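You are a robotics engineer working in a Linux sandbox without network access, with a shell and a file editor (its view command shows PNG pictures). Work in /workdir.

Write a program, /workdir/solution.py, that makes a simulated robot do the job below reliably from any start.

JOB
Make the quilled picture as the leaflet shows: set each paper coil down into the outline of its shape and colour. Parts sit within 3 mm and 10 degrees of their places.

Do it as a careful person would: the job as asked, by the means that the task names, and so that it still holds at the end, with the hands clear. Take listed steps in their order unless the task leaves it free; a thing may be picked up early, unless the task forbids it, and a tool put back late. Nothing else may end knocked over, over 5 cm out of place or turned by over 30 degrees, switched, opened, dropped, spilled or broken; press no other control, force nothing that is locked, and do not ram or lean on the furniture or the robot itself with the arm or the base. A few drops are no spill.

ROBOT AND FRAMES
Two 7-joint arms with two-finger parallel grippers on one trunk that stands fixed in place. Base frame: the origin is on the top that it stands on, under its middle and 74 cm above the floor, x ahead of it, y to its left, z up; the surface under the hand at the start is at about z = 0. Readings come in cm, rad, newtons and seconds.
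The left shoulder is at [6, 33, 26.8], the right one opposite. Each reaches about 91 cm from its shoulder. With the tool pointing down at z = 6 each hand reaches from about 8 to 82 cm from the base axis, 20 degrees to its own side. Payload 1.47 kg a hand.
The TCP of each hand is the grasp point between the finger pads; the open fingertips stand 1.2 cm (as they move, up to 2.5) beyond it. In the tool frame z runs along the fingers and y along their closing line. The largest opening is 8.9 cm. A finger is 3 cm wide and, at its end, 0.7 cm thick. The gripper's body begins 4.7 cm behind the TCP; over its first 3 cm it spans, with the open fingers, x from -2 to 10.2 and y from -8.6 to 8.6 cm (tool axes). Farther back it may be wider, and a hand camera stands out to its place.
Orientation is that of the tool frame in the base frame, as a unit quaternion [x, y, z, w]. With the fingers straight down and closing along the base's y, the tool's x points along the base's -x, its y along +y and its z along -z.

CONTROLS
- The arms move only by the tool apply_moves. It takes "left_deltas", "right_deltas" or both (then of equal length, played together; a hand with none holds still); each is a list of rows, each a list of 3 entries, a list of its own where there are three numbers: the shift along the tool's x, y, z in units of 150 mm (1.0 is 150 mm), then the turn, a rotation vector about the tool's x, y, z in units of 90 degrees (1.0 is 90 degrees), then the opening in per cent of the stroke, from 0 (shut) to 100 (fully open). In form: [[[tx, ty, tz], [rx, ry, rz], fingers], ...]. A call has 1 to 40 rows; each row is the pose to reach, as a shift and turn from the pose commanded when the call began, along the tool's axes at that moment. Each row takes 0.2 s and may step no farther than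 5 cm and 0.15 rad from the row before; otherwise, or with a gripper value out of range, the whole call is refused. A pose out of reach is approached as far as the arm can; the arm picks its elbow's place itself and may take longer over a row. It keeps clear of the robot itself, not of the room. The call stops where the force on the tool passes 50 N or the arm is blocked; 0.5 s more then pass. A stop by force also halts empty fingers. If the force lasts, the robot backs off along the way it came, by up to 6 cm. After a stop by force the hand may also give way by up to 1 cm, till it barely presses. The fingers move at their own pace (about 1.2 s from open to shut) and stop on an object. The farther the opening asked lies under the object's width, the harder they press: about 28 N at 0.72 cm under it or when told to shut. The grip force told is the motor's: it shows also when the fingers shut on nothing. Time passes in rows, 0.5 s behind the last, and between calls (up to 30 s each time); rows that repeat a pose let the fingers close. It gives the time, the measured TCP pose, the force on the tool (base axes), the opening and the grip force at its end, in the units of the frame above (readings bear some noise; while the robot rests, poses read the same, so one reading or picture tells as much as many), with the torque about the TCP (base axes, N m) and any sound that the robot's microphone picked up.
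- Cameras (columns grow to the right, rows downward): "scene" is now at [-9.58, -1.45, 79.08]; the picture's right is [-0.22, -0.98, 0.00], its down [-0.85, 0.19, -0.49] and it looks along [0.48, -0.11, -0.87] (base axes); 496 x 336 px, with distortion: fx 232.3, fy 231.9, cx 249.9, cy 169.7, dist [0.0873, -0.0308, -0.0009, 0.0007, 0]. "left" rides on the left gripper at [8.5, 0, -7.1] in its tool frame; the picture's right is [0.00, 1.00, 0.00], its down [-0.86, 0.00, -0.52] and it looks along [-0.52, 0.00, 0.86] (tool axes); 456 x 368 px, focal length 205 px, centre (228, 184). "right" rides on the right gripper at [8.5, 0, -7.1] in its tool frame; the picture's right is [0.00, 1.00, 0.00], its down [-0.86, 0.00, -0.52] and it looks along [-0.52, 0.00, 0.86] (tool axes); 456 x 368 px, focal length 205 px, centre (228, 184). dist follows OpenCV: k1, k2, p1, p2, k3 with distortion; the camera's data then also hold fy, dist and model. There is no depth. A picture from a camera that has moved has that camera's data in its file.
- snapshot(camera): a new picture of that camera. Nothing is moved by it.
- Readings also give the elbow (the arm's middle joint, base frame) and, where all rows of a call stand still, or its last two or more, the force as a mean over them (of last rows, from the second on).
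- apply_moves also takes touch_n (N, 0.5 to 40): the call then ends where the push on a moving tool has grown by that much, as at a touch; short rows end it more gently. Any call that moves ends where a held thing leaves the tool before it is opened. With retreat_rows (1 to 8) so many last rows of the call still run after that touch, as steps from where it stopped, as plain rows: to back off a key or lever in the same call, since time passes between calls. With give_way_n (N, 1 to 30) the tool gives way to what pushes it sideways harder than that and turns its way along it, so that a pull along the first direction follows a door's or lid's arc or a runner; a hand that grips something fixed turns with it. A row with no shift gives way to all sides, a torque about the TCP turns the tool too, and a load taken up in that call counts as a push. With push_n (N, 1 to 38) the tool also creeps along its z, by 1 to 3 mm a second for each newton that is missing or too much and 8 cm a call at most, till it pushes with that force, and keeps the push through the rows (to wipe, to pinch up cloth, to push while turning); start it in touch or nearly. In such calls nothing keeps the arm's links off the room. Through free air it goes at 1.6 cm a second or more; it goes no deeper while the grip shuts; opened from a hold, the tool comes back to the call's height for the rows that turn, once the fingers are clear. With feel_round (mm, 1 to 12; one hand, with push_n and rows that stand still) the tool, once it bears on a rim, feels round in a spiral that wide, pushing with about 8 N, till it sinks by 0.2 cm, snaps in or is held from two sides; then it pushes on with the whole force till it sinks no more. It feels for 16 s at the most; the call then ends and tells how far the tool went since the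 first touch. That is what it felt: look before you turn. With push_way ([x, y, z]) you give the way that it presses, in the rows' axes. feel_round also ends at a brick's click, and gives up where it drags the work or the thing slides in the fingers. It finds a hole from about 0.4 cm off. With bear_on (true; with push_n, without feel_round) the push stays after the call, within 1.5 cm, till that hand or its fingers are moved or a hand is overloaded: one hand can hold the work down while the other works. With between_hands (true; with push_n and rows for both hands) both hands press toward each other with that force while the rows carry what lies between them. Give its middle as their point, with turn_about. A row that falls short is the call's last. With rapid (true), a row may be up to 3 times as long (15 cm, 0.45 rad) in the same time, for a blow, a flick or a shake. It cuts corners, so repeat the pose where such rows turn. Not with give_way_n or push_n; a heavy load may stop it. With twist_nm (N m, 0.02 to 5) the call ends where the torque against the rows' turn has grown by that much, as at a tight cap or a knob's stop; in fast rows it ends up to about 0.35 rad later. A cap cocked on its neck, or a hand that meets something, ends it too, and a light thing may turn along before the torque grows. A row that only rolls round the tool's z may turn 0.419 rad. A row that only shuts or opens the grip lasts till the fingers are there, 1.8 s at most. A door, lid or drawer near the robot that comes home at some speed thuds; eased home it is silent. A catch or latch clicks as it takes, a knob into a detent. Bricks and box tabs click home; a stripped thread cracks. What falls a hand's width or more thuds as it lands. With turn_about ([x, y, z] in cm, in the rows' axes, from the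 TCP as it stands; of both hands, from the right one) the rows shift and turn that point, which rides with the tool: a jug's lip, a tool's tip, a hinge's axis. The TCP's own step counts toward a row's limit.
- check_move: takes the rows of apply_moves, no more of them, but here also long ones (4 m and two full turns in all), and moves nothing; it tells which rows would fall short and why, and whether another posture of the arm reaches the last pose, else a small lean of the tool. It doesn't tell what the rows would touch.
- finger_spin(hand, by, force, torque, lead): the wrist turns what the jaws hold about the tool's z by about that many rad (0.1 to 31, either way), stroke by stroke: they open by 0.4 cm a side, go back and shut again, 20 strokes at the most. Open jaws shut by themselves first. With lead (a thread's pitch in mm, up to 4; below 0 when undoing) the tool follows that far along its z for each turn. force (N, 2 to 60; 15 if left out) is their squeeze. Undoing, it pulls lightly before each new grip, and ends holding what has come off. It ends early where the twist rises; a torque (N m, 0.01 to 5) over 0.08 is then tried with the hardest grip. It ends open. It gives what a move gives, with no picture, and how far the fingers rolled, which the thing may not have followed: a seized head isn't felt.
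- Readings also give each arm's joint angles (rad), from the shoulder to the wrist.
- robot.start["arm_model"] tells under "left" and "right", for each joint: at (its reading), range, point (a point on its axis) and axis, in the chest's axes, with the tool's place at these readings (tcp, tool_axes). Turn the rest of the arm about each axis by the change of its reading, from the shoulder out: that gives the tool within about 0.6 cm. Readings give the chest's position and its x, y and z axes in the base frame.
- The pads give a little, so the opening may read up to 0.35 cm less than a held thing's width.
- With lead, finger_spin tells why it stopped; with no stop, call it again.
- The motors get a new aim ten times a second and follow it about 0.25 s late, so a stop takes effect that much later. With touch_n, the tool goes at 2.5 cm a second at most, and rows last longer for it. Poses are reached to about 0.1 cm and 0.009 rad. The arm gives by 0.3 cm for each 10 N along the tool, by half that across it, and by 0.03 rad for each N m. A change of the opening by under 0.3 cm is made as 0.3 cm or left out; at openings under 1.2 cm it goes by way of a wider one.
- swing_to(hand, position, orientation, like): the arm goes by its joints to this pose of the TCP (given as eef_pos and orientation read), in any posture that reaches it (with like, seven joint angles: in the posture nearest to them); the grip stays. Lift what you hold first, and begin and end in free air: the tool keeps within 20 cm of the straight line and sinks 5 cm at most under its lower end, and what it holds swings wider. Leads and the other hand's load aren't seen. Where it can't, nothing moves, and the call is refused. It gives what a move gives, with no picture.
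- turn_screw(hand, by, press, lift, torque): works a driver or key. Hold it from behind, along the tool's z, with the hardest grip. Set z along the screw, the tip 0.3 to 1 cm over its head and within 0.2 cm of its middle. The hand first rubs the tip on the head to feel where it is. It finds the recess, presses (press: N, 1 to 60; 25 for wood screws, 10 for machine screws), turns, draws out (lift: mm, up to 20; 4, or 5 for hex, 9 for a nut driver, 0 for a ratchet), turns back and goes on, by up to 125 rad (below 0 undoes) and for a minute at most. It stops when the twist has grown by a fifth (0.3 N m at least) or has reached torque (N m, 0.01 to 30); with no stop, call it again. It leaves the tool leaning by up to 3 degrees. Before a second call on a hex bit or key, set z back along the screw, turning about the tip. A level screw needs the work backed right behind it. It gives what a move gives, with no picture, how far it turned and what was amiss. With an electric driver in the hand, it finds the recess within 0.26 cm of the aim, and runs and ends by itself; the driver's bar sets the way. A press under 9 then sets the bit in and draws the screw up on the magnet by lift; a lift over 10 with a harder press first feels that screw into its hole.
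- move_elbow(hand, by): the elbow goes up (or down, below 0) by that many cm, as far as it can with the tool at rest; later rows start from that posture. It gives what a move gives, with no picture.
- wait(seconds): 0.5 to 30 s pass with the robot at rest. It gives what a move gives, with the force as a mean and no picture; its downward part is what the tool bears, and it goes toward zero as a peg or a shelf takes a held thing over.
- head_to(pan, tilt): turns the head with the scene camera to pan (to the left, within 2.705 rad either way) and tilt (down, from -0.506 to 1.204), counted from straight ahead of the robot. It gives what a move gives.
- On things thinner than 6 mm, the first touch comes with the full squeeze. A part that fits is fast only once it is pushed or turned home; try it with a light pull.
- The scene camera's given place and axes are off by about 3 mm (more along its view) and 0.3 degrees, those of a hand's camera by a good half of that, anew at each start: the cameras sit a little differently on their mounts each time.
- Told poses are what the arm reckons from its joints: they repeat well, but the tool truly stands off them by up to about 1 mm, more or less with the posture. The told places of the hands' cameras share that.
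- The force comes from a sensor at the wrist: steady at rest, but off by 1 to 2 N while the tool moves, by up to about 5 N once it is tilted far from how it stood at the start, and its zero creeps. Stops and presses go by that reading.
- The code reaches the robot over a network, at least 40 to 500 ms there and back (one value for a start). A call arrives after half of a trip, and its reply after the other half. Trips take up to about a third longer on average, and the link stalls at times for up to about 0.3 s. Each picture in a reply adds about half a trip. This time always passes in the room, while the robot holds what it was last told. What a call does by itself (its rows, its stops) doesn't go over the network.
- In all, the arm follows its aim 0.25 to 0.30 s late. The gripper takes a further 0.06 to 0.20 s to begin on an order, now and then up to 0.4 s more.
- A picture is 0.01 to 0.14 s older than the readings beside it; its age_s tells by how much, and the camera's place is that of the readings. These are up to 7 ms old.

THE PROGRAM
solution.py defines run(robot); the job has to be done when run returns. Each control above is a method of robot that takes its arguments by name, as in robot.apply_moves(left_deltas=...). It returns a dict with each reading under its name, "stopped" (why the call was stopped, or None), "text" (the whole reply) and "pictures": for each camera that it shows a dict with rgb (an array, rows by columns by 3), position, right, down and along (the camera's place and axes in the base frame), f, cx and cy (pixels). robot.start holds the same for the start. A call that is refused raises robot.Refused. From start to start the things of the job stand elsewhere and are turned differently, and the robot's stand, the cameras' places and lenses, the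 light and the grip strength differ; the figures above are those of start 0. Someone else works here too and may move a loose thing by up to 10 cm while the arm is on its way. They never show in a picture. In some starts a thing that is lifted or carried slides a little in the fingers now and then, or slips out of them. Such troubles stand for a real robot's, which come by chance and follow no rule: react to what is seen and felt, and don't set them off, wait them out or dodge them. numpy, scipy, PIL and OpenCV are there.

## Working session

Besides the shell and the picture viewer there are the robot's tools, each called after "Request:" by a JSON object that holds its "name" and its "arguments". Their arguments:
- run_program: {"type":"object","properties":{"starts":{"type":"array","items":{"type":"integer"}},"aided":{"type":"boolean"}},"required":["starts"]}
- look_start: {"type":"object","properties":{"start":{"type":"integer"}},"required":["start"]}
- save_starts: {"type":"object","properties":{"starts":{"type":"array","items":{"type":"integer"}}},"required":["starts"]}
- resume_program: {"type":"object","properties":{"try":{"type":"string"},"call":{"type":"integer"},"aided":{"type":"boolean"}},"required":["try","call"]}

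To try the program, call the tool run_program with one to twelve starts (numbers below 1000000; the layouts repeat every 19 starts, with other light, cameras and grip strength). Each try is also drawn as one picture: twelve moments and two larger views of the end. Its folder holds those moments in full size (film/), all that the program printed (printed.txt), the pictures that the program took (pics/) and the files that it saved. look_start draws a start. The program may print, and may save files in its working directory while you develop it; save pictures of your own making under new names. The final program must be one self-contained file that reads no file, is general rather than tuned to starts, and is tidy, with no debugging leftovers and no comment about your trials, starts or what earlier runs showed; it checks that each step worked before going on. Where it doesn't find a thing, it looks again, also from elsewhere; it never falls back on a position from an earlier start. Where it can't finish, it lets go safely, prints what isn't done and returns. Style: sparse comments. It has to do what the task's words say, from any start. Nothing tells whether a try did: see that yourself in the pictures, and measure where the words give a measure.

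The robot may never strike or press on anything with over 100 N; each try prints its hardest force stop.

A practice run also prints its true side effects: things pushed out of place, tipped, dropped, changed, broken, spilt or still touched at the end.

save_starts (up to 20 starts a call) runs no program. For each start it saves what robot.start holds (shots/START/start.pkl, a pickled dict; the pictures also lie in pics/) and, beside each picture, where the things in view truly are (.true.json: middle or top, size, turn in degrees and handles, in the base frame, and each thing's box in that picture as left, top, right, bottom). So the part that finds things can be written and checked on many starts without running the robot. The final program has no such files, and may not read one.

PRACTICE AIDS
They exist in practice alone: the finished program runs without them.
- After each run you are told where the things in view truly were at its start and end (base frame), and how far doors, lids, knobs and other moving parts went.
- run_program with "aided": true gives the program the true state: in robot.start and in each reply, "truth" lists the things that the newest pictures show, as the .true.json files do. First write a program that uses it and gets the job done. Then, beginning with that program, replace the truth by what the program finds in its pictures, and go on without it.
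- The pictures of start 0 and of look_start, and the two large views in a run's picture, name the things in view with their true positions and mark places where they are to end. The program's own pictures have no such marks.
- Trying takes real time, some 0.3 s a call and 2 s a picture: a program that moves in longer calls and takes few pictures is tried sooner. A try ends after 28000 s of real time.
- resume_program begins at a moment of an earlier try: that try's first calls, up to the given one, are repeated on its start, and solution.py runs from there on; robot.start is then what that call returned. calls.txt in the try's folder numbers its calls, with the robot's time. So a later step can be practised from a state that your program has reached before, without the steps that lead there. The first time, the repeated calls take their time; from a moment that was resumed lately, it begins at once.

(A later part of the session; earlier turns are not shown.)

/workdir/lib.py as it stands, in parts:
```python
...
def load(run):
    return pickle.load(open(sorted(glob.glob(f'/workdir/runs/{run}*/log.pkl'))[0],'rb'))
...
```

```bash
cd /workdir && cat src/g_job.py; cat dev_tail.py devlog.py build.py tr.sh
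```

```text
# ---------------------------------------------------------------- the job

# Places to look from: x and y in the tray's frame, height, and the direction in which the camera stands out (degrees).
VIEWPOINTS = ((0, 22, 15, 90), (9, 10, 14, 180), (-8, 24, 16, 0), (-13, 8, 16, 0), (0, 0, 13, 90), (-6, 40, 18, 0),
              (4, 38, 16, -90), (10, 26, 16, 180))
PARKING = (3, 38, 15, 90)
HEAD_POSES = ((0.0, 1.05), (0.45, 1.0), (-0.45, 1.0), (0.0, 0.75))
IN_HAND = (0.15, 0.05, 0.02, 1e-4, 1e-4, 0.08)
TILTED = (0.15, 0.1, 0.2, 0.03, 0.1, 0.15)
NUDGES = ((0, 0), (-0.07, 0), (0, 0.07), (0, -0.07), (0.07, 0))


class Stuck(Exception):
    pass


class Hold:
    """A coil between the fingers: its pose in the tool frame, whether that is exact, and its latest picture."""

    def __init__(self, colour, pose, exact, view):
        self.colour, self.pose, self.exact, self.view = colour, pose, exact, view
        self.solid = carry(pose, prism(colour))

    def slid(self, view, least_match):
        before, self.view = self.view, view.from_tool()
        shift, match = displacement(before, self.view, self.colour, self.pose)
        return np.abs(shift).max() > 0.07 or match < least_match


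class Job:
    def __init__(self, robot):
        self.robot = robot
        self.table = Table(None, None)
        self.hands = [Hand(robot, side, self.table) for side in ('left', 'right')]
        self.misses = Counter()

    def over_tray(self, hand, x, y, z, yaw):
        """A tool pose given in the tray's frame, mirrored for the right hand."""
        position = carry(self.table.tray, (x, hand.sign * y, z))
        return hand.fitted(position, np.clip(wrap(hand.sign * math.radians(yaw) - hand.bearing(position)), -2.4, 2.4))

    def park(self, hand):
        for _ in range(3):
            if hand.parked:
                return
            hand.parked = hand.travel(self.over_tray(hand, *PARKING))
        if not hand.parked:
            raise Stuck(f'the {hand.side} hand does not get out of the way')

    def make_room(self, hand):
        """Only one hand at a time works over the tray."""
        self.park(self.hands[hand is self.hands[0]])
        hand.parked = False

    def hand_for(self, point):
        return max(self.hands, key=lambda hand: hand.across(point) + 2 * CROSSING * (not hand.parked))

    # ------------------------------------------------------------ finding things

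    def find_board(self):
        picture = self.robot.start['pictures']['scene']
        for pan, tilt in HEAD_POSES + ((None, None),):
            view = View(picture, np.median(picture['rgb']))
            board, _ = search_board(view, (33, 0), 28, 0.35, np.radians(np.arange(0, 360, 5)))
            board, match = search_board(view, board[:2, 3], 1.5, 0.2, fan(board, 4, 1))
            white = canvas_white(view, board)
            if match > 0.4 and white is not None:
                self.table.board, self.table.tray = board, search_tray(View(picture, white), board)
                return
            if pan is not None:
                self.robot.head_to(pan=pan, tilt=tilt)
                picture = self.robot.snapshot(camera='scene')['pictures']['scene']
        raise Stuck('the board is not in sight')

    def calibrate(self, hand):
        """Learns the hand camera's colours and true place from pictures of the board all round."""
        shots = []
        turns = np.radians([-135, -45, 45, 135]) * (-1 if hand.turn(hand.pose) > 0 else 1)
        for turn in np.r_[turns, turns[::-1] * 0.8, turns * 0.6]:
            hand.travel(hand.fitted(self.table.board[:3, 3] + (0, 0, 9.5), turn))
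            picture = hand.snapshot()
            view = View(picture, np.median(picture['rgb']), opening=hand.width)
            board = track_board(view, self.table.board)
            white = canvas_white(view, board)
            if white is None:
                continue
            view = View(picture, white, opening=hand.width)
            board = fit_board(view, board, view.cover((), 3))
            if board is not None:
                self.table.board = level(board)
                shots = [shot for shot in shots if apart(shot[3], board) < 1.2] + [(picture, white, view, board)]
            if len(shots) == 4:
                pictures, whites, views, boards = zip(*shots)
                hand.white = np.median(whites, 0)
                hand.correction, self.table.board = fit_mount(views, boards)
                return [View(picture, hand.white, hand.correction, hand.width) for picture in pictures]
        raise Stuck(f'the {hand.side} camera does not make out the board')

    def prepare(self):
        self.find_board()
        views = []
        for hand in self.hands:
            hand.opening = 3.0
        for hand in self.hands:
            self.make_room(hand)
            views += self.calibrate(hand)
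            hand.travel(self.over_tray(hand, *VIEWPOINTS[0]))
            views.append(hand.look())
            self.park(hand)
            views.append(hand.look())
        self.table.tray = fit_tray(views, self.table.tray)
        for view in views:
            self.table.update(view)

    def see_board(self, hand, view):
        """The board's exact pose in a picture taken over it, or None; follows the board if it has been moved."""
        table = self.table
        held = [carry(view.tool, hand.hold.solid)] if hand.hold else []
        board = fit_board(view, table.board, table.screen(view, held))
        if board is None and table.on_board(view.tool[:3, 3]):
            before, table.board = table.board, track_board(view, table.board)
            board = fit_board(view, table.board, table.screen(view, held))
            table.board = before
        if board is not None:
            table.board = level(board)
        return board

    def look(self, hand):
        view = hand.look()
        self.see_board(hand, view)
        self.table.update(view, [carry(view.tool, hand.hold.solid)] if hand.hold else [])
        return view

    def look_round(self, hand, point, height):
        """Three pictures of a place from different sides."""
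        self.make_room(hand)
        hand.opening, views = 7.0, []
        for turn in np.array([-1.7, 0, 1.7]) * (-1 if hand.turn(hand.pose) > 0 else 1):
            hand.travel(hand.fitted(np.r_[point[:2], height], turn))
            views.append(self.look(hand))
        return views

    def examine(self, colour, point):
        """Finds out how a coil lies that is not standing plainly on the mat, somewhere near a point."""
        for _ in range(3):
            coil = self.table.locate(self.look_round(self.hand_for(point), point, 9.5), colour, point)
            if coil is None or apart(coil.pose, rigid(point)) < 4:
                return
            coil.doubt()
            point = coil.pose[:3, 3]

    def wanted(self, colours):
        """Loose coils to take next: any that lie on the board come before those of these colours."""
        coils = [coil for coil in self.table.coils if len(coil.failed) < 6]
        return ([coil for coil in coils if self.table.on_board(coil.pose[:3, 3]) and coil.distance < 25]
                or [coil for coil in coils if coil.colour in colours])

    def search(self, colours):
        for hand in sorted(self.hands, key=lambda hand: hand.parked):
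            self.make_room(hand)
            hand.opening = 6.0
            for viewpoint in VIEWPOINTS:
                hand.travel(self.over_tray(hand, *viewpoint))
                self.look(hand)
                if self.wanted(colours):
                    return
        for colour, x in itertools.product(colours, (-6, 6)):
            if not self.wanted(colours):
                self.examine(colour, carry(self.table.board, (x, 0, 0)))

    # ------------------------------------------------------------ picking

    def choose(self, coils, barred):
        """The best grip that the arm can reach without meeting the robot itself."""
        planner = Planner(self.table)
        for _ in range(40):
            grasp = planner.grasp(coils, self.hands, barred)[0]
            if grasp is None:
                break
            self.make_room(grasp.hand)
            nearest = min(apart(grasp.tool, rigid(hand.shoulder)) for hand in self.hands)
            if (lean(grasp.tool) < 0.02 and nearest > 25) or grasp.hand.could_travel(backed_off(grasp.tool), grasp.tool):
                return grasp
            barred.append(grasp.tool)
        return None

    def pick(self, colours):
        """Takes up a loose coil; gives the hand that holds it, or None."""
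        table, barred, seen = self.table, [], None
        for _ in range(16):
            if not self.wanted(colours):
                self.search(colours)
            coils = self.wanted(colours)
            if not coils:
                return None
            doubtful = [coil for coil in coils if table.doubtful(coil)]
            if doubtful:
                self.examine(doubtful[0].colour, doubtful[0].pose[:3, 3])
                continue
            grasp = self.choose(coils, barred)
            if grasp is None:
                coil = coils[0]
                coil.failed += [coil.pose] * 2
                coil.doubt()
                continue
            hand, coil, above = grasp.hand, grasp.coil, backed_off(grasp.tool)
            offset = twist(inverse(hand.pose) @ above)
            hand.opening = grasp.opening
            if seen == (hand, coil) and np.linalg.norm(offset[:3]) < 1.3 and np.linalg.norm(offset[3:]) < 0.3:
                if self.grip(grasp):
                    return hand
                coil.failed.append(grasp.tool)
                coil.examined = False
            if not hand.travel(above):
                barred.append(grasp.tool)
            view = self.look(hand)
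            seen = (hand, coil) if coil.examined or coil.view is view else None
            if not seen:
                coil.doubt()
        return None

    def grip(self, grasp):
        hand, coil = grasp.hand, grasp.coil
        above, near = backed_off(grasp.tool), grasp.tool @ rigid((0, 0, -1.4))
        hand.play(line(hand.pose, above, 0.7) + line(above, near, 1.5) + line(near, grasp.tool, 0.5), touch_n=6)
        if np.linalg.norm(hand.pose[:3, 3] - grasp.tool[:3, 3]) < 0.35:
            hand.set_opening(grasp.width - 0.4)
            if coil.examined and not hand.grips():
                hand.set_opening(grasp.width - 0.9)
            if hand.grips():
                view = hand.look().from_tool()
                guess = settled(inverse(hand.pose) @ coil.pose)
                guess[1, 3] = grasp.hold[1, 3]
                plain = lean(hand.pose) < 0.03 and not coil.examined
                pose, agree = fit_coil([view], coil.colour, guess, IN_HAND if plain else TILTED, reaches=(3, 1.5, 1.5))
                hand.hold = Hold(coil.colour, pose, plain and agree > 0.45 and abs(hand.width - grasp.width) < 0.2, view)
                self.table.coils.remove(coil)
                return True
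            hand.set_opening(grasp.opening)
        hand.slide(backed_off(hand.pose))
        return False

    # ------------------------------------------------------------ putting down

    def still_holds(self, hand):
        """If the coil has left the fingers, looks for it where it fell."""
        if hand.grips():
            return True
        colour, hand.hold = hand.hold.colour, None
        self.examine(colour, hand.pose[:3, 3])
        return False

    def let_go(self, hand, spare):
        hand.set_opening(hand.width + spare)
        hand.hold = None
        near = hand.pose @ rigid((0, 0, -1.0))
        hand.play(line(hand.pose, near, 0.5) + line(near, backed_off(hand.pose), 1.5))

    def place(self, hand):
        """Sets the held coil into an outline; where that can't be done from this grip, stands it on the mat."""
        table, hold = self.table, hand.hold
        for _ in range(7):
            target = hold.exact and Planner(table).target(hand, hold.colour, hold.pose, hand.width, hand.pose)
            if not target:
                break
            hand.travel(raised(table.board @ target.rest @ inverse(hold.pose), 2.4))
            if not self.still_holds(hand):
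                return
            view = hand.look()
            if hold.slid(view, 0.25):
                break
            board = self.see_board(hand, view)
            if board is None or apart(board @ target.rest, view.tool @ hold.pose) > 1.0:
                continue
            rest = level(board) @ target.rest
            rest[:3, 3] = (board @ target.rest)[:3, 3]
            nudge = carry(board @ seat(target.outline), NUDGES[self.misses[target.outline] % len(NUDGES)] + (0,))
            down = self.insert(hand, rigid(nudge - rest[:3, 3]) @ rest @ inverse(hold.pose))
            if down and self.seated(hand, target):
                self.let_go(hand, RELEASE)
                table.filled.add(target.outline)
                return
            self.misses[target.outline] += 1
            hand.slide(raised(hand.pose, 1.2), 0.6)
            if down:
                break
        self.set_down(hand)

    def insert(self, hand, goal):
        """Lowers the coil into the outline; tells whether it went all the way down."""
        high, low, rim = raised(goal, hand.pose[2, 3] - goal[2, 3]), raised(goal, 1.0), raised(goal, 0.8)
        hand.play(line(hand.pose, high, 0.5) + line(high, low, 0.5), touch_n=5)
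        if not hand.stopped:
            hand.play([low, rim] + line(rim, raised(goal, -0.15), 0.12), touch_n=4)
        return hand.pose[2, 3] - goal[2, 3] < 0.22 and hand.grips()

    def seated(self, hand, target):
        """Whether the coil has come down inside its outline without tipping or sliding in the fingers."""
        view = hand.look()
        self.see_board(hand, view)
        inside = apart(self.table.board @ target.rest, view.tool @ hand.hold.pose) < 0.3
        return not hand.hold.slid(view, 0.5) and inside

    def set_down(self, hand):
        table, hold = self.table, hand.hold
        for _ in range(3):
            if not self.still_holds(hand):
                return
            goal = Planner(table).spot(hand, self.hands)
            if goal is None:
                raise Stuck('the mat has no free place')
            rest = standing(goal @ hold.pose)
            arrived = hand.travel(raised(goal, max(4.0, TRAVEL_Z - goal[2, 3])))
            if not self.still_holds(hand):
                return
            self.look(hand)
            if arrived and all(apart(coil.pose, rest) > 4.0 for coil in table.coils):
                break
        near = raised(goal, 1.6)
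        hand.play(line(hand.pose, near, 1.2) + line(near, raised(goal, -0.5), 0.17), touch_n=4)
        self.let_go(hand, 1.0)
        table.coils.append(Coil(hold.colour, rest, 30.0))

    # ------------------------------------------------------------ the whole picture

    def do_step(self, step):
        for _ in range(6 + 4 * sum(len(self.table.empty_outlines(colour)) for colour in step)):
            colours = [colour for colour in step if self.table.empty_outlines(colour)]
            hand = colours and self.pick(colours)
            if not hand:
                return
            if hand.hold.colour in colours:
                self.place(hand)
            else:
                self.set_down(hand)

    def inspect(self):
        """Looks the picture over; outlines that have lost their coil count as empty again."""
        centre = self.table.board[:3, 3]
        self.table.filled -= self.table.missing(self.look_round(self.hand_for(centre), centre, 12.0))

    def make_picture(self):
        self.prepare()
        for _ in range(3):
            for step in LEAFLET_STEPS:
                self.do_step(step)
            self.inspect()
            if len(self.table.filled) == len(OUTLINES):
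                return
            for coil in self.table.coils:
                coil.failed = coil.failed[-2:]

    def clear_hands(self):
        for hand in sorted(self.hands, key=lambda hand: hand.hold is None):
            if hand.hold:
                try:
                    self.set_down(hand)
                except (Stuck, self.robot.Refused):
                    hand.play(line(hand.pose, raised(hand.pose, 3.0 - hand.pose[2, 3]), 0.4), touch_n=4)
                    self.let_go(hand, 1.0)
            if self.table.tray is not None:
                with contextlib.suppress(Stuck, self.robot.Refused):
                    self.park(hand)


def run(robot):
    job = Job(robot)
    try:
        job.make_picture()
    except (Stuck, robot.Refused) as reason:
        print('Stopped early:', reason)
    finally:
        job.clear_hands()
    empty = [OUTLINES[i][0] for i in range(len(OUTLINES)) if i not in job.table.filled]
    print('Not done, these outlines are still empty: ' + ', '.join(empty) if empty else 'All coils sit in their outlines.')
import time,re,traceback
def _trace(cls,name,fmt):
    f=getattr(cls,name)
    def g(self,*a,**k):
        t0=time.process_time(); r=f(self,*a,**k); m=fmt(self,r,*a,**k); dt=time.process_time()-t0
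        if m: _say(f'{name} {m}')
        return r
    setattr(cls,name,g)
_LINES=[]
def _say(m,loud=False):
    s=f'[{len(ROBOT.log)-1} {ROBOT.t:.0f}s] {m}'; _LINES.append(s)
    if loud: print(s)
def _coils(T): return ' '.join(f'{c.colour[:2]}({c.pose[0,3]:.0f},{c.pose[1,3]:.0f})'+('L' if lean(c.pose)>.5 else '') for c in T.coils)
def _prep(j,r):
    T=j.table; s=f'board {T.board[:2,3]} {math.degrees(heading(T.board)):.1f} tray {T.tray[:2,3]} {math.degrees(heading(T.tray)):.1f} coils {len(T.coils)} '+_coils(T)
    ROBOT.cal={h.side:(h.white,h.correction) for h in j.hands}; ROBOT.cal['table']=(T.board,T.tray); pickle.dump(ROBOT.cal,open('cal.pkl','wb'))
    return s+''.join(f'\n    {h.side} {twist(h.correction)*10} {h.white}' for h in j.hands)
_trace(Job,'prepare',_prep)
_trace(Job,'grip',lambda j,r,g:f"{r} {g.hand.side} {g.coil.colour} at {g.coil.pose[:3,3]} tilt {math.degrees(lean(g.coil.pose)):.0f} sc {g.coil.score:.2f} cost {g.cost:.1f} lean {math.degrees(lean(g.tool)):.0f} turn {math.degrees(g.hand.turn(g.tool)):.0f} w {g.width:.2f}/{g.hand.width:.2f} F {g.hand.squeeze}"+(f" exact {g.hand.hold.exact} d {twist(inverse(g.hold)@g.hand.hold.pose)*10}" if r else ' FAILED'))
_trace(Job,'set_down',lambda j,r,h:f"{h.side} {h.pose[:3,3]} lean {math.degrees(lean(h.pose)):.0f}")
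_trace(Job,'search',lambda j,r,c:f"SEARCH {c} -> {_coils(j.table)}")
_trace(Job,'examine',lambda j,r,c,p:f"EXAMINE {c} {p}")
_trace(Table,'locate',lambda t,r,v,c,p:f"{c} "+(f"{r.pose[:3,3]} tilt {math.degrees(lean(r.pose)):.0f} yaw {math.degrees(heading(r.pose)):.0f} agree {r.score:.2f}" if r else 'NONE'))
_trace(Table,'missing',lambda t,r,v:f"{r or 'none'} filled {len(t.filled)}")
_trace(Job,'still_holds',lambda j,r,h:'' if r else f"LOST {h.pose[:3,3]}")
_trace(Job,'insert',lambda j,r,h,g:f"{r} {h.hold.colour} dz {h.pose[2,3]-g[2,3]:.2f} at {g[:2,3]}"+('' if r else ' MISS'))
_trace(Job,'seated',lambda j,r,h,t:'' if r else 'NOT SEATED')
_trace(Job,'choose',lambda j,r,c,b:'' if r else 'NO GRASP '+' '.join(f'{x.colour} {x.pose[:3,3]}' for x in c))
_trace(Hand,'could_travel',lambda h,r,*a:'' if r else 'no '+ROBOT.log[-1][2]['text'][:200].replace('\n',' '))
_trace(Hand,'travel',lambda h,r,e:'' if r else f"SHORT {h.side} {e[:3,3]} {h.pose[:3,3]} {ROBOT.log[-1][2]['text'][:200]!r}")
_disp=displacement
def displacement(a,b,c,T):
    s,m=_disp(a,b,c,T)
    if np.abs(s).max()>0.07 or m<0.5: _say(f'displacement {c} {s} {m:.2f}'+(' SLID' if np.abs(s).max()>0.07 or m<.25 else ''))
    return s,m
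_run=run
def run(robot):
    global ROBOT
    ROBOT=Logged(robot); t0=time.process_time()
    try: _run(ROBOT)
    except Exception: _LINES.append(traceback.format_exc()); print('CRASH',traceback.format_exc()[-300:])
    finally:
        ROBOT.save(); press=''
        for i,(n,kw,r) in enumerate(ROBOT.log):
            if n=='swing_to': _LINES.append(f'[{i}] swing {kw["hand"]} like {np.round(kw["like"],2)} -> {r[kw["hand"]+"_joint angles"]} from {ROBOT.log[i-1][2].get(kw["hand"]+"_joint angles")}')
            m=re.search(r'hardest press[^\n]*',r.get('text',''))
            if m and m.group(0)!=press: press=m.group(0); _LINES.append(f'[{i}] PRESS {press[:160]}')
        open('trace.txt','w').write('\n'.join(_LINES)+'\n')
        keys=('FAILED','SEARCH','EXAMINE','LOST','MISS','NOT SEATED','NO GRASP','SHORT','SLID','set_down','] swing','PRESS')
        print({k:n for k in keys if (n:=sum(k in l for l in _LINES))},f'sim {ROBOT.t:.0f}s cpu {time.process_time()-t0:.0f}s calls {len(ROBOT.log)}')
import pickle
np.set_printoptions(precision=2,suppress=True,linewidth=200)
class Logged:
    def __init__(s,robot): s._r=robot; s.start=robot.start; s.Refused=robot.Refused; s.log=[('start',{},robot.start)]; s.t=0
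    def __getattr__(s,n):
        def f(**kw):
            try: r=getattr(s._r,n)(**kw)
            except s.Refused as e:
                _say(f'REFUSED {n} {e}',True); raise
            s.log.append((n,kw,r)); s.t=r.get('time',s.t)
            if r.get('stopped') and 'as was asked' not in str(r['stopped']): _say(f"STOP {n} {r['stopped']}",True)
            return r
        return f
    def save(s): pickle.dump(s.log,open('log.pkl','wb'))
import sys,glob
s=''.join(open(f).read().rstrip('\n')+'\n\n\n' for f in sorted(glob.glob('/workdir/src/[a-z]_*.py'))).rstrip('\n')+'\n'
for f in sys.argv[1:]: s+='\n\n'+open(f).read()
open('/workdir/solution.py','w').write(s); compile(s,'solution.py','exec'); print(len(s.splitlines()),'lines')
#!/bin/bash
# tr.sh run from to
grep -v "swing" runs/$1/trace.txt | tail -n +4 | awk -v a=${2:-0} -v b=${3:-99999} '{k=substr($1,2)+0; if(k>=a&&k<=b) print}' | sed -e 's/ exact True d.*//' -e 's/ tilt 0 / /' -e 's/ F [0-9.]*//' -e 's/  */ /g' | cut -c1-${W:-150}
```

```bash
cd /workdir && cat lib.py; cat t41.py t40.py t39.py; ls runs; df -h . | tail -1; du -sh runs
```

```text
import pickle, json, glob, sys, os
for _f in sorted(glob.glob('/workdir/'+os.environ.get('SRC','src')+'/[a-z]_*.py')): exec(compile(open(_f).read(),_f,'exec'))
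np.set_printoptions(precision=3,suppress=True,linewidth=160)
def save(n,im): cv2.imwrite('/workdir/v/'+n+'.png',np.clip(im,0,255).astype(np.uint8)[...,::-1])
def crop(view,centre,half=45,k=4,gain=170):
    c=np.round(centre).astype(int); im=cv2.copyMakeBorder(view.image,200,200,200,200,0)[c[1]-half+200:c[1]+half+200,c[0]-half+200:c[0]+half+200]
    im=np.ascontiguousarray(np.clip(cv2.resize(np.clip(im,0,9)**0.75,None,fx=k,fy=k,interpolation=cv2.INTER_CUBIC)*gain,0,255).astype(np.uint8))
    def dots(px,col):
        for p in px: cv2.circle(im,tuple(np.round((p-c+half+0.5)*k-0.5).astype(int)),1,col,-1)
    return im,dots
def grid(ims,n):
    ims=list(ims)
    while len(ims)%n: ims.append(ims[0]*0)
    return np.vstack([np.hstack(ims[i:i+n]) for i in range(0,len(ims),n)])
def truth(s):
    T={}
    for c in ['scene','left','right']:
        for t in json.load(open(f'/workdir/shots/{s}/pics/000_{c}.true.json'))['things']: T[(t['name'],tuple(t['centre']))]=t
    return list(T.values())
def true_pose(t):
    c=t['name'].split()[0]; K=KINDS[c]
    return c,flat(*t['centre'],math.radians(t['yaw']))@rigid(((K.length-K.width)/2 if K.form in ('petal','wing') else 0,0,0))
def load(run):
    return pickle.load(open(sorted(glob.glob(f'/workdir/runs/{run}*/log.pkl'))[0],'rb'))
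def shots(L,side=None):
    w={'left':8.87,'right':8.87}
    for i,(n,kw,r) in enumerate(L):
        for s in w: w[s]=r.get(s+'_gripper_width',w[s])
        if n=='snapshot' and kw['camera']!='scene' and side in (None,kw['camera']): yield i,kw['camera'],r['pictures'][kw['camera']],w[kw['camera']]
class End(BaseException): pass
class Replay:
    class Refused(Exception): pass
    def __init__(s,L,stop=None): s.L=L; s.k=0; s.start=L[0][2]; s.stop=stop or len(L)-1
    def __getattr__(s,n):
        def f(**kw):
            if s.k>=s.stop: raise End('stop')
            if s.L[s.k+1][0]!=n: raise End(f'diverged at {s.k+1}: {n} vs {s.L[s.k+1][0]}')
            s.k+=1; return s.L[s.k][2]
        return f
def replay(run,stop=None):
    L=load(run); r=Replay(L,stop); j=Job(r)
    try: j.make_picture()
    except End as e: print('end:',e,r.k)
    except ZeroDivisionError: print('zero',r.k)
    return j,L
def view_at(j,L,i):
    side=L[i][1]['camera']; h=j.hands[side=='right']
    w=[r[side+'_gripper_width'] for n,k,r in L[:i+1] if side+'_gripper_width' in r][-1]
    return View(L[i][2]['pictures'][side],h.white,h.correction,w)
def show(v,name,coils=(),k=2):
    im=np.ascontiguousarray(np.clip(cv2.resize(np.clip(v.image,0,9)**0.75,None,fx=k,fy=k,interpolation=cv2.INTER_CUBIC)*120,0,255).astype(np.uint8))
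    for c in coils:
        px=v.project(c.solid); cv2.polylines(im,[cv2.convexHull(np.round((px+.5)*k-.5).astype(np.int32))],True,(255,255,255),1)
    if name: save(name,im)
    return im
def hovers():
    out=[]
    for r in pickle.load(open('/workdir/hover.pkl','rb')):
        v=View.__new__(View); v.__dict__.update(r['view']); v.raw=v.raw.astype(np.float32); v.image=v.raw/np.float32(v.white); out.append(dict(r,view=v))
    return out
def pack(v):
    d=dict(v.__dict__); d['white']=np.median(v.raw/np.maximum(v.image,1e-6),axis=(0,1)); d['raw']=v.raw.astype(np.uint8); d['image']=None; d['fits']={}; return d
def unpack(d):
    v=View.__new__(View); v.__dict__.update(d); v.fits={}; v.raw=v.raw.astype(np.float32); v.image=v.raw/np.float32(v.white); return v
def pack_table(T): return dict(board=T.board,tray=T.tray,filled=set(T.filled),coils=[{k:v for k,v in c.__dict__.items() if k!='view'} for c in T.coils])
def unpack_table(d):
    T=Table(d['board'],d['tray']); T.filled=set(d['filled'])
    for c in d['coils']: x=Coil(c['colour'],c['pose']); x.__dict__.update(c); T.coils.append(x)
    return T
def truth_at(L,k,back=6):
    T={}
    for n,kw,r in L[max(0,k-back):k+1]:
        for t in r.get('truth',[]) or []:
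            if n=='snapshot': T[(t['name'],tuple(np.round(t['centre'])))]=t
    return list(T.values())
from lib import *
M=pickle.load(open('moves.pkl','rb'))
class Arm:
    def __init__(s,m,chest):
        s.at=np.array(m['at']); s.points=np.array(m['point'])+chest; s.axes=unit(np.array(m['axis']))
        s.tool=rigid(np.add(m['tcp'],chest)); s.tool[:3,:3]=Rotation.from_matrix(np.array(m['tool_axes']).T).as_matrix()
    def fk(s,q):
        T=np.eye(4); P=[];A=[]
        for p,a,d in zip(s.points,s.axes,q-s.at):
            P.append(carry(T,p)); A.append(T[:3,:3]@a); T=T@rigid(p,a*d)@rigid(-p)
        return T@s.tool,np.array(P),np.array(A)
    def step(s,q,goal,W,n=3):
        for _ in range(n):
            T,P,A=s.fk(q); J=np.vstack([np.cross(A,T[:3,3]-P).T/100,A.T]); e=np.r_[(goal[:3,3]-T[:3,3])/100,twist(goal@inverse(T))[3:]]
            q=q+W*(J.T@np.linalg.solve((J*W)@J.T+1e-6*np.eye(6),e))
        return q
cases=[]
for L in M:
    arms={s:Arm(L[0][2]['arm_model'][s],np.array([0,0,26.8])) for s in ('left','right')}; last=L[0][2]
    for n,k,r in L[1:330]:
        if n=='apply_moves' and not r['stopped']:
            s='left' if 'left_deltas' in k else 'right'; rows=k[s+'_deltas']; q0,q1=np.array(last[s+'_joint angles']),np.array(r[s+'_joint angles'])
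            if np.abs(q1-q0).max()>.5 and 'out of reach' not in r['text']: cases.append((arms[s],q0,q1,rows,s,np.array(r[s+'_elbow'])))
        if 'left_elbow' in r: last=r
print(len(cases))
def run(W,cs):
    E=[]
    for arm,q0,q1,rows,s,el in cs:
        T0=arm.fk(q0)[0]; q=q0; prev=T0
        for row in rows:
            g=T0@rigid(np.array(row[0])*15,np.array(row[1])*np.pi/2)
            for gg in line(prev,g,3): q=arm.step(q,gg,W,1)
            prev=g
        q=arm.step(q,g,W); E.append(np.r_[q[2]-q1[2],q1[2]-q0[2],(arm.fk(q)[1][2]-arm.fk(q1)[1][2])[1],q0[1],q1[1],q0[2],arm.fk(q1)[1][2:4].mean(0)*0+arm.fk(q1)[1][3]-el])
    return np.array(E)
if __name__=='__main__':
    E=run(np.ones(7),cases); print('j3 err',np.percentile(np.abs(E[:,0]),[50,90,99]),'drift',np.percentile(np.abs(E[:,1]),[50,90,99]),'elbow y err',np.percentile(np.abs(E[:,2]),[50,90,99]),'p4-elbow',np.abs(E[:,6:]).max(0))
    print(np.linalg.lstsq(np.c_[E[:,0]+E[:,1],E[:,5]],E[:,1],rcond=None)[0])
    print(E[np.argsort(-np.abs(E[:,0]))[:12],:6])
from lib import *
import lib
cases=[]; miss=[]
for run in sys.argv[2:]:
    run,_,stop=run.partition(':'); L=load(run); R=Replay(L,int(stop) if stop else None); j=Job(R)
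    def loc(T,views,colour,around,f=Table.locate):
        d=dict(run=run,k=R.k,views=[pack(v) for v in views],table=pack_table(T),colour=colour,around=around,truth=[t for t in truth_at(L,R.k) if t['name'].startswith(colour)])
        cases.append(d); return f(T,views,colour,around)
    def mis(T,views,f=Table.missing):
        miss.append(dict(run=run,k=R.k,views=[pack(v) for v in views],table=pack_table(T))); return f(T,views)
    j.table.locate=lambda *a:loc(j.table,*a); j.table.missing=lambda *a:mis(j.table,*a)
    try: j.make_picture()
    except End as e: print(run,e,R.k,len(cases))
pickle.dump((cases,miss),open(sys.argv[1],'wb'))
from lib import *
run=sys.argv[1]; L=load(run); cal=pickle.load(open(f'runs/{run}/cal.pkl','rb')); name=sys.argv[2]; ims=[]
S={i:(s,p,w) for i,s,p,w in shots(L)}
for i in map(int,sys.argv[3:]):
    s,p,w=S[i]; v=View(p,*cal[s],w)
    ts=[t for t in L[i][2].get('truth',[]) if t['name'].startswith(name)]
    t=min(ts,key=lambda t:np.linalg.norm(np.array(t['centre'])[:2]-v.tool[:2,3])) if ts else None
    print(i,s,v.tool[:3,3],t and {k:t[k] for k in ('centre','yaw','tilt')})
    ims.append(crop(v,v.project(np.array(t['centre']) if t else v.tool[:3,3]*(1,1,0)+(0,0,2.5)),55,4,120)[0])
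save('a',grid(ims,3))
002_start0
003_start0
004_start0
005_start18
006_start2
007_start3
008_start3
008_start4
009_start3
011_start0
011_start1
011_start12
011_start16
011_start4
011_start6
012_start0
/dev/vda        252G  4.8G   77G   6% /
2.9G	runs
```

View /workdir/start0/pics/000_scene.png

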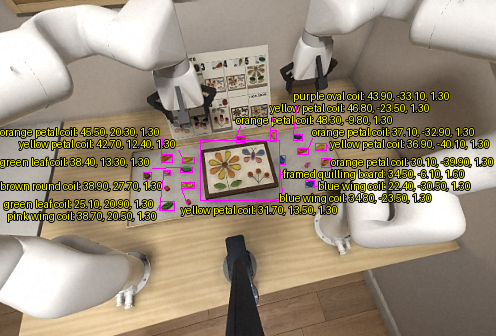

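```bash
cd /workdir && cat t12.py t31.py t42.py; python3 - <<'E'
import pickle
s=pickle.load(open('/workdir/shots/0/start.pkl','rb'))
print([k for k in s])
m=s['arm_model']['right']; print({k:v for k,v in m.items()})
E
```

```text
from lib import *
import time
S=pickle.load(open('scene19.pkl','rb'))
class R: pass
for s in map(int,sys.argv[1:]) if sys.argv[1:] else range(19):
    st=pickle.load(open(f'shots/{s}/start.pkl','rb')); b,w,tr=S[s]; tb=truth(s)[0]; b=flat(tb['centre'][0],tb['centre'][1],0,math.radians(tb['yaw']))
    T=Table(b,tr); T.coils=[Coil(*true_pose(t)) for t in truth(s)[1:]]
    r=R(); r.start=st; H=[Hand(r,x,T) for x in ('left','right')]; t0=time.time(); out=[]
    for step in LEAFLET_STEPS:
        while (cs:=[c for c in T.coils if c.colour in step]):
            P=Planner(T); g,direct=P.grasp(cs,H)
            if g is None: out.append('NONE '+str([(c.colour,c.pose[:2,3]) for c in cs])); [T.coils.remove(c) for c in cs]; break
            T.coils.remove(g.coil)
            for h in H: h.parked=h is not g.hand
            note=f"{g.coil.colour}:{g.hand.side[0]} c{g.cost:.1f} w{g.width:.1f}+{g.opening-g.width:.1f} x{g.hold[0,3]:.1f} lean{math.degrees(lean(g.tool)):.0f} turn{math.degrees(g.hand.turn(g.tool)):.0f}"
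            if not direct:
                g.hand.pose=g.tool; g.hand.width=g.width; g.hand.hold=Hold(g.coil.colour,g.hold,False,None); t1=time.time()
                tool=Planner(T).spot(g.hand,H); c=Coil(g.coil.colour,standing(tool@g.hold)); g.hand.hold=None; g.hand.pose=tool
                g,direct=Planner(T).grasp([c],H)
                out.append('RELAY '+note+f' to {tool[:2,3].round()} lean{math.degrees(lean(tool)):.0f} {direct} {time.time()-t1:.1f}s'); P=Planner(T)
            t=P.target(g.hand,g.coil.colour,g.hold,g.width,g.tool); T.filled.add(t.outline); g.hand.pose=raised(b@t.rest@inverse(g.hold),3)
            if g.cost>6 or t.cost>8: out.append(note+f' t{t.cost:.1f}')
    print(s,round(time.time()-t0,1),' | '.join(out))
from lib import *
S=pickle.load(open('scene19.pkl','rb'))
class R: pass
def setup(s):
    st=pickle.load(open(f'shots/{s}/start.pkl','rb')); b,w,tr=S[s]; tb=truth(s)[0]; b=flat(tb['centre'][0],tb['centre'][1],0,math.radians(tb['yaw']))
    T=Table(b,tr); T.coils=[Coil(*true_pose(t)) for t in truth(s)[1:]]
    r=R(); r.start=st; H=[Hand(r,x,T) for x in ('left','right')]; return T,H
if __name__=='__main__':
    s=int(sys.argv[1]); T,H=setup(s); p=np.array([float(sys.argv[2]),float(sys.argv[3]),0]); c=min(T.coils,key=lambda c:apart(c.pose,rigid(p)))
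    print(c.colour,c.pose[:3,3],math.degrees(heading(c.pose)),'in tray',carry(inverse(T.tray),c.pose[:3,3]),'tray',T.tray[:2,3],math.degrees(heading(T.tray)))
    print([(x.colour,x.pose[:2,3]) for x in T.coils if apart(x.pose,c.pose)<9])
    P=Planner(T); blocks=nearby(P.obstacles,c.pose[:3,3]); rows=[]
    for h in H:
        if h.across(c.pose[:3,3])<-CROSSING: continue
        print(h.side,'lean',needed_lean(h,c.pose[:3,3]))
        for g in grasps(c,h):
            gap=min(clearance(blocks,g.tool,o,c) for o in (g.width,g.opening)); co=carry(g.tool,hand_corners(g.opening))
            rows.append((h.side,round(g.cost,1),round(g.width,1),'gap',round(gap,2),'turn',round(math.degrees(h.turn(g.tool))),'lean',round(math.degrees(lean(g.tool))),'zmin',co[:-8,2].min().round(1),'over',round(T.overhang(co),1),'stretch',round(h.stretch(g.tool),1),'cramp',round(h.cramped(g.tool),1),round(h.cramped(backed_off(g.tool)),1),h.reaches(g.tool,g.opening)))
    best={}
    for r in rows:
        k=(r[0],r[6]//8,r[8])
        if k not in best or r[4]>best[k][4]: best[k]=r
    for r in sorted(best.values(),key=lambda r:-r[4])[:int(sys.argv[4])]: print(*r)
from lib import *
C=[];M=[]
for f in ('c1.pkl','c2.pkl'): c,m=pickle.load(open(f,'rb')); C+=c; M+=m
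print([(c['run'][9:],c['k'],c['colour']) for c in C]); print([(m['run'][9:],m['k']) for m in M])
ims=[]
def ev(v,colour,p,half=45,k=3):
    im,_=crop(v,v.project(p),half,k,120); w=copy.copy(v); e=v.evidence(colour); w.image=np.stack([np.clip(-e,0,1),np.clip(e,0,1),0*e],-1)*2; return [im,crop(w,v.project(p),half,k,120)[0]]
c=C[0]
for v in map(unpack,c['views'][:2]): ims+=ev(v,'brown',np.array([37.5,13,3.5]))
for c in [c for c in C if c['colour']!='brown' and c['colour']!='blue'][:4]:
    v=unpack(c['views'][1]); ims+=ev(v,c['colour'],np.array(c['around'])); print(c['run'],c['k'],c['colour'],c['around'])
save('a',grid(ims,4))
['stopped', 'text', 'time', 'left_eef_pos', 'left_orientation', 'left_ft_force', 'left_moment', 'left_gripper_width', 'left_grip_force', 'left_joint angles', 'left_elbow', 'right_eef_pos', 'right_orientation', 'right_ft_force', 'right_moment', 'right_gripper_width', 'right_grip_force', 'right_joint angles', 'right_elbow', 'chest position', 'chest axes', 'head pan, tilt', 'pictures', 'arm_model']
{'at': [1.22906, -0.55728, -0.97128, 2.19353, -0.46653, 1.31493, -2.67454], 'range': [[-3.05433, 3.05433], [-2.02458, 2.05949], [-3.05433, 3.05433], [-0.05236, 3.15905], [-3.05433, 3.05433], [-1.65806, 3.10669], [-3.05433, 3.05433]], 'point': [[6.0, -33.0, 0.0], [6.0, -33.0, 0.0], [0.81, -47.6, 24.87], [5.73, -46.68, 26.44], [38.51, -34.22, 24.48], [38.51, -34.22, 24.48], [45.3, -30.82, 14.79]], 'axis': [[0.0, 0.0, 1.0], [-0.9422, 0.3352, 0.0], [-0.1773, -0.4983, 0.8487], [-0.2968, 0.8493, 0.4366], [0.8656, 0.4323, -0.2525], [-0.4464, 0.8948, 0.0016], [-0.0002, 0.0017, -1.0]], 'slides': [False, False, False, False, False, False, False], 'tcp': [45.3, -30.79, -0.19], 'tool_axes': [[-1.0, 0.0042, 0.0002], [0.0042, 1.0, 0.0017], [-0.0002, 0.0017, -1.0]]}
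```

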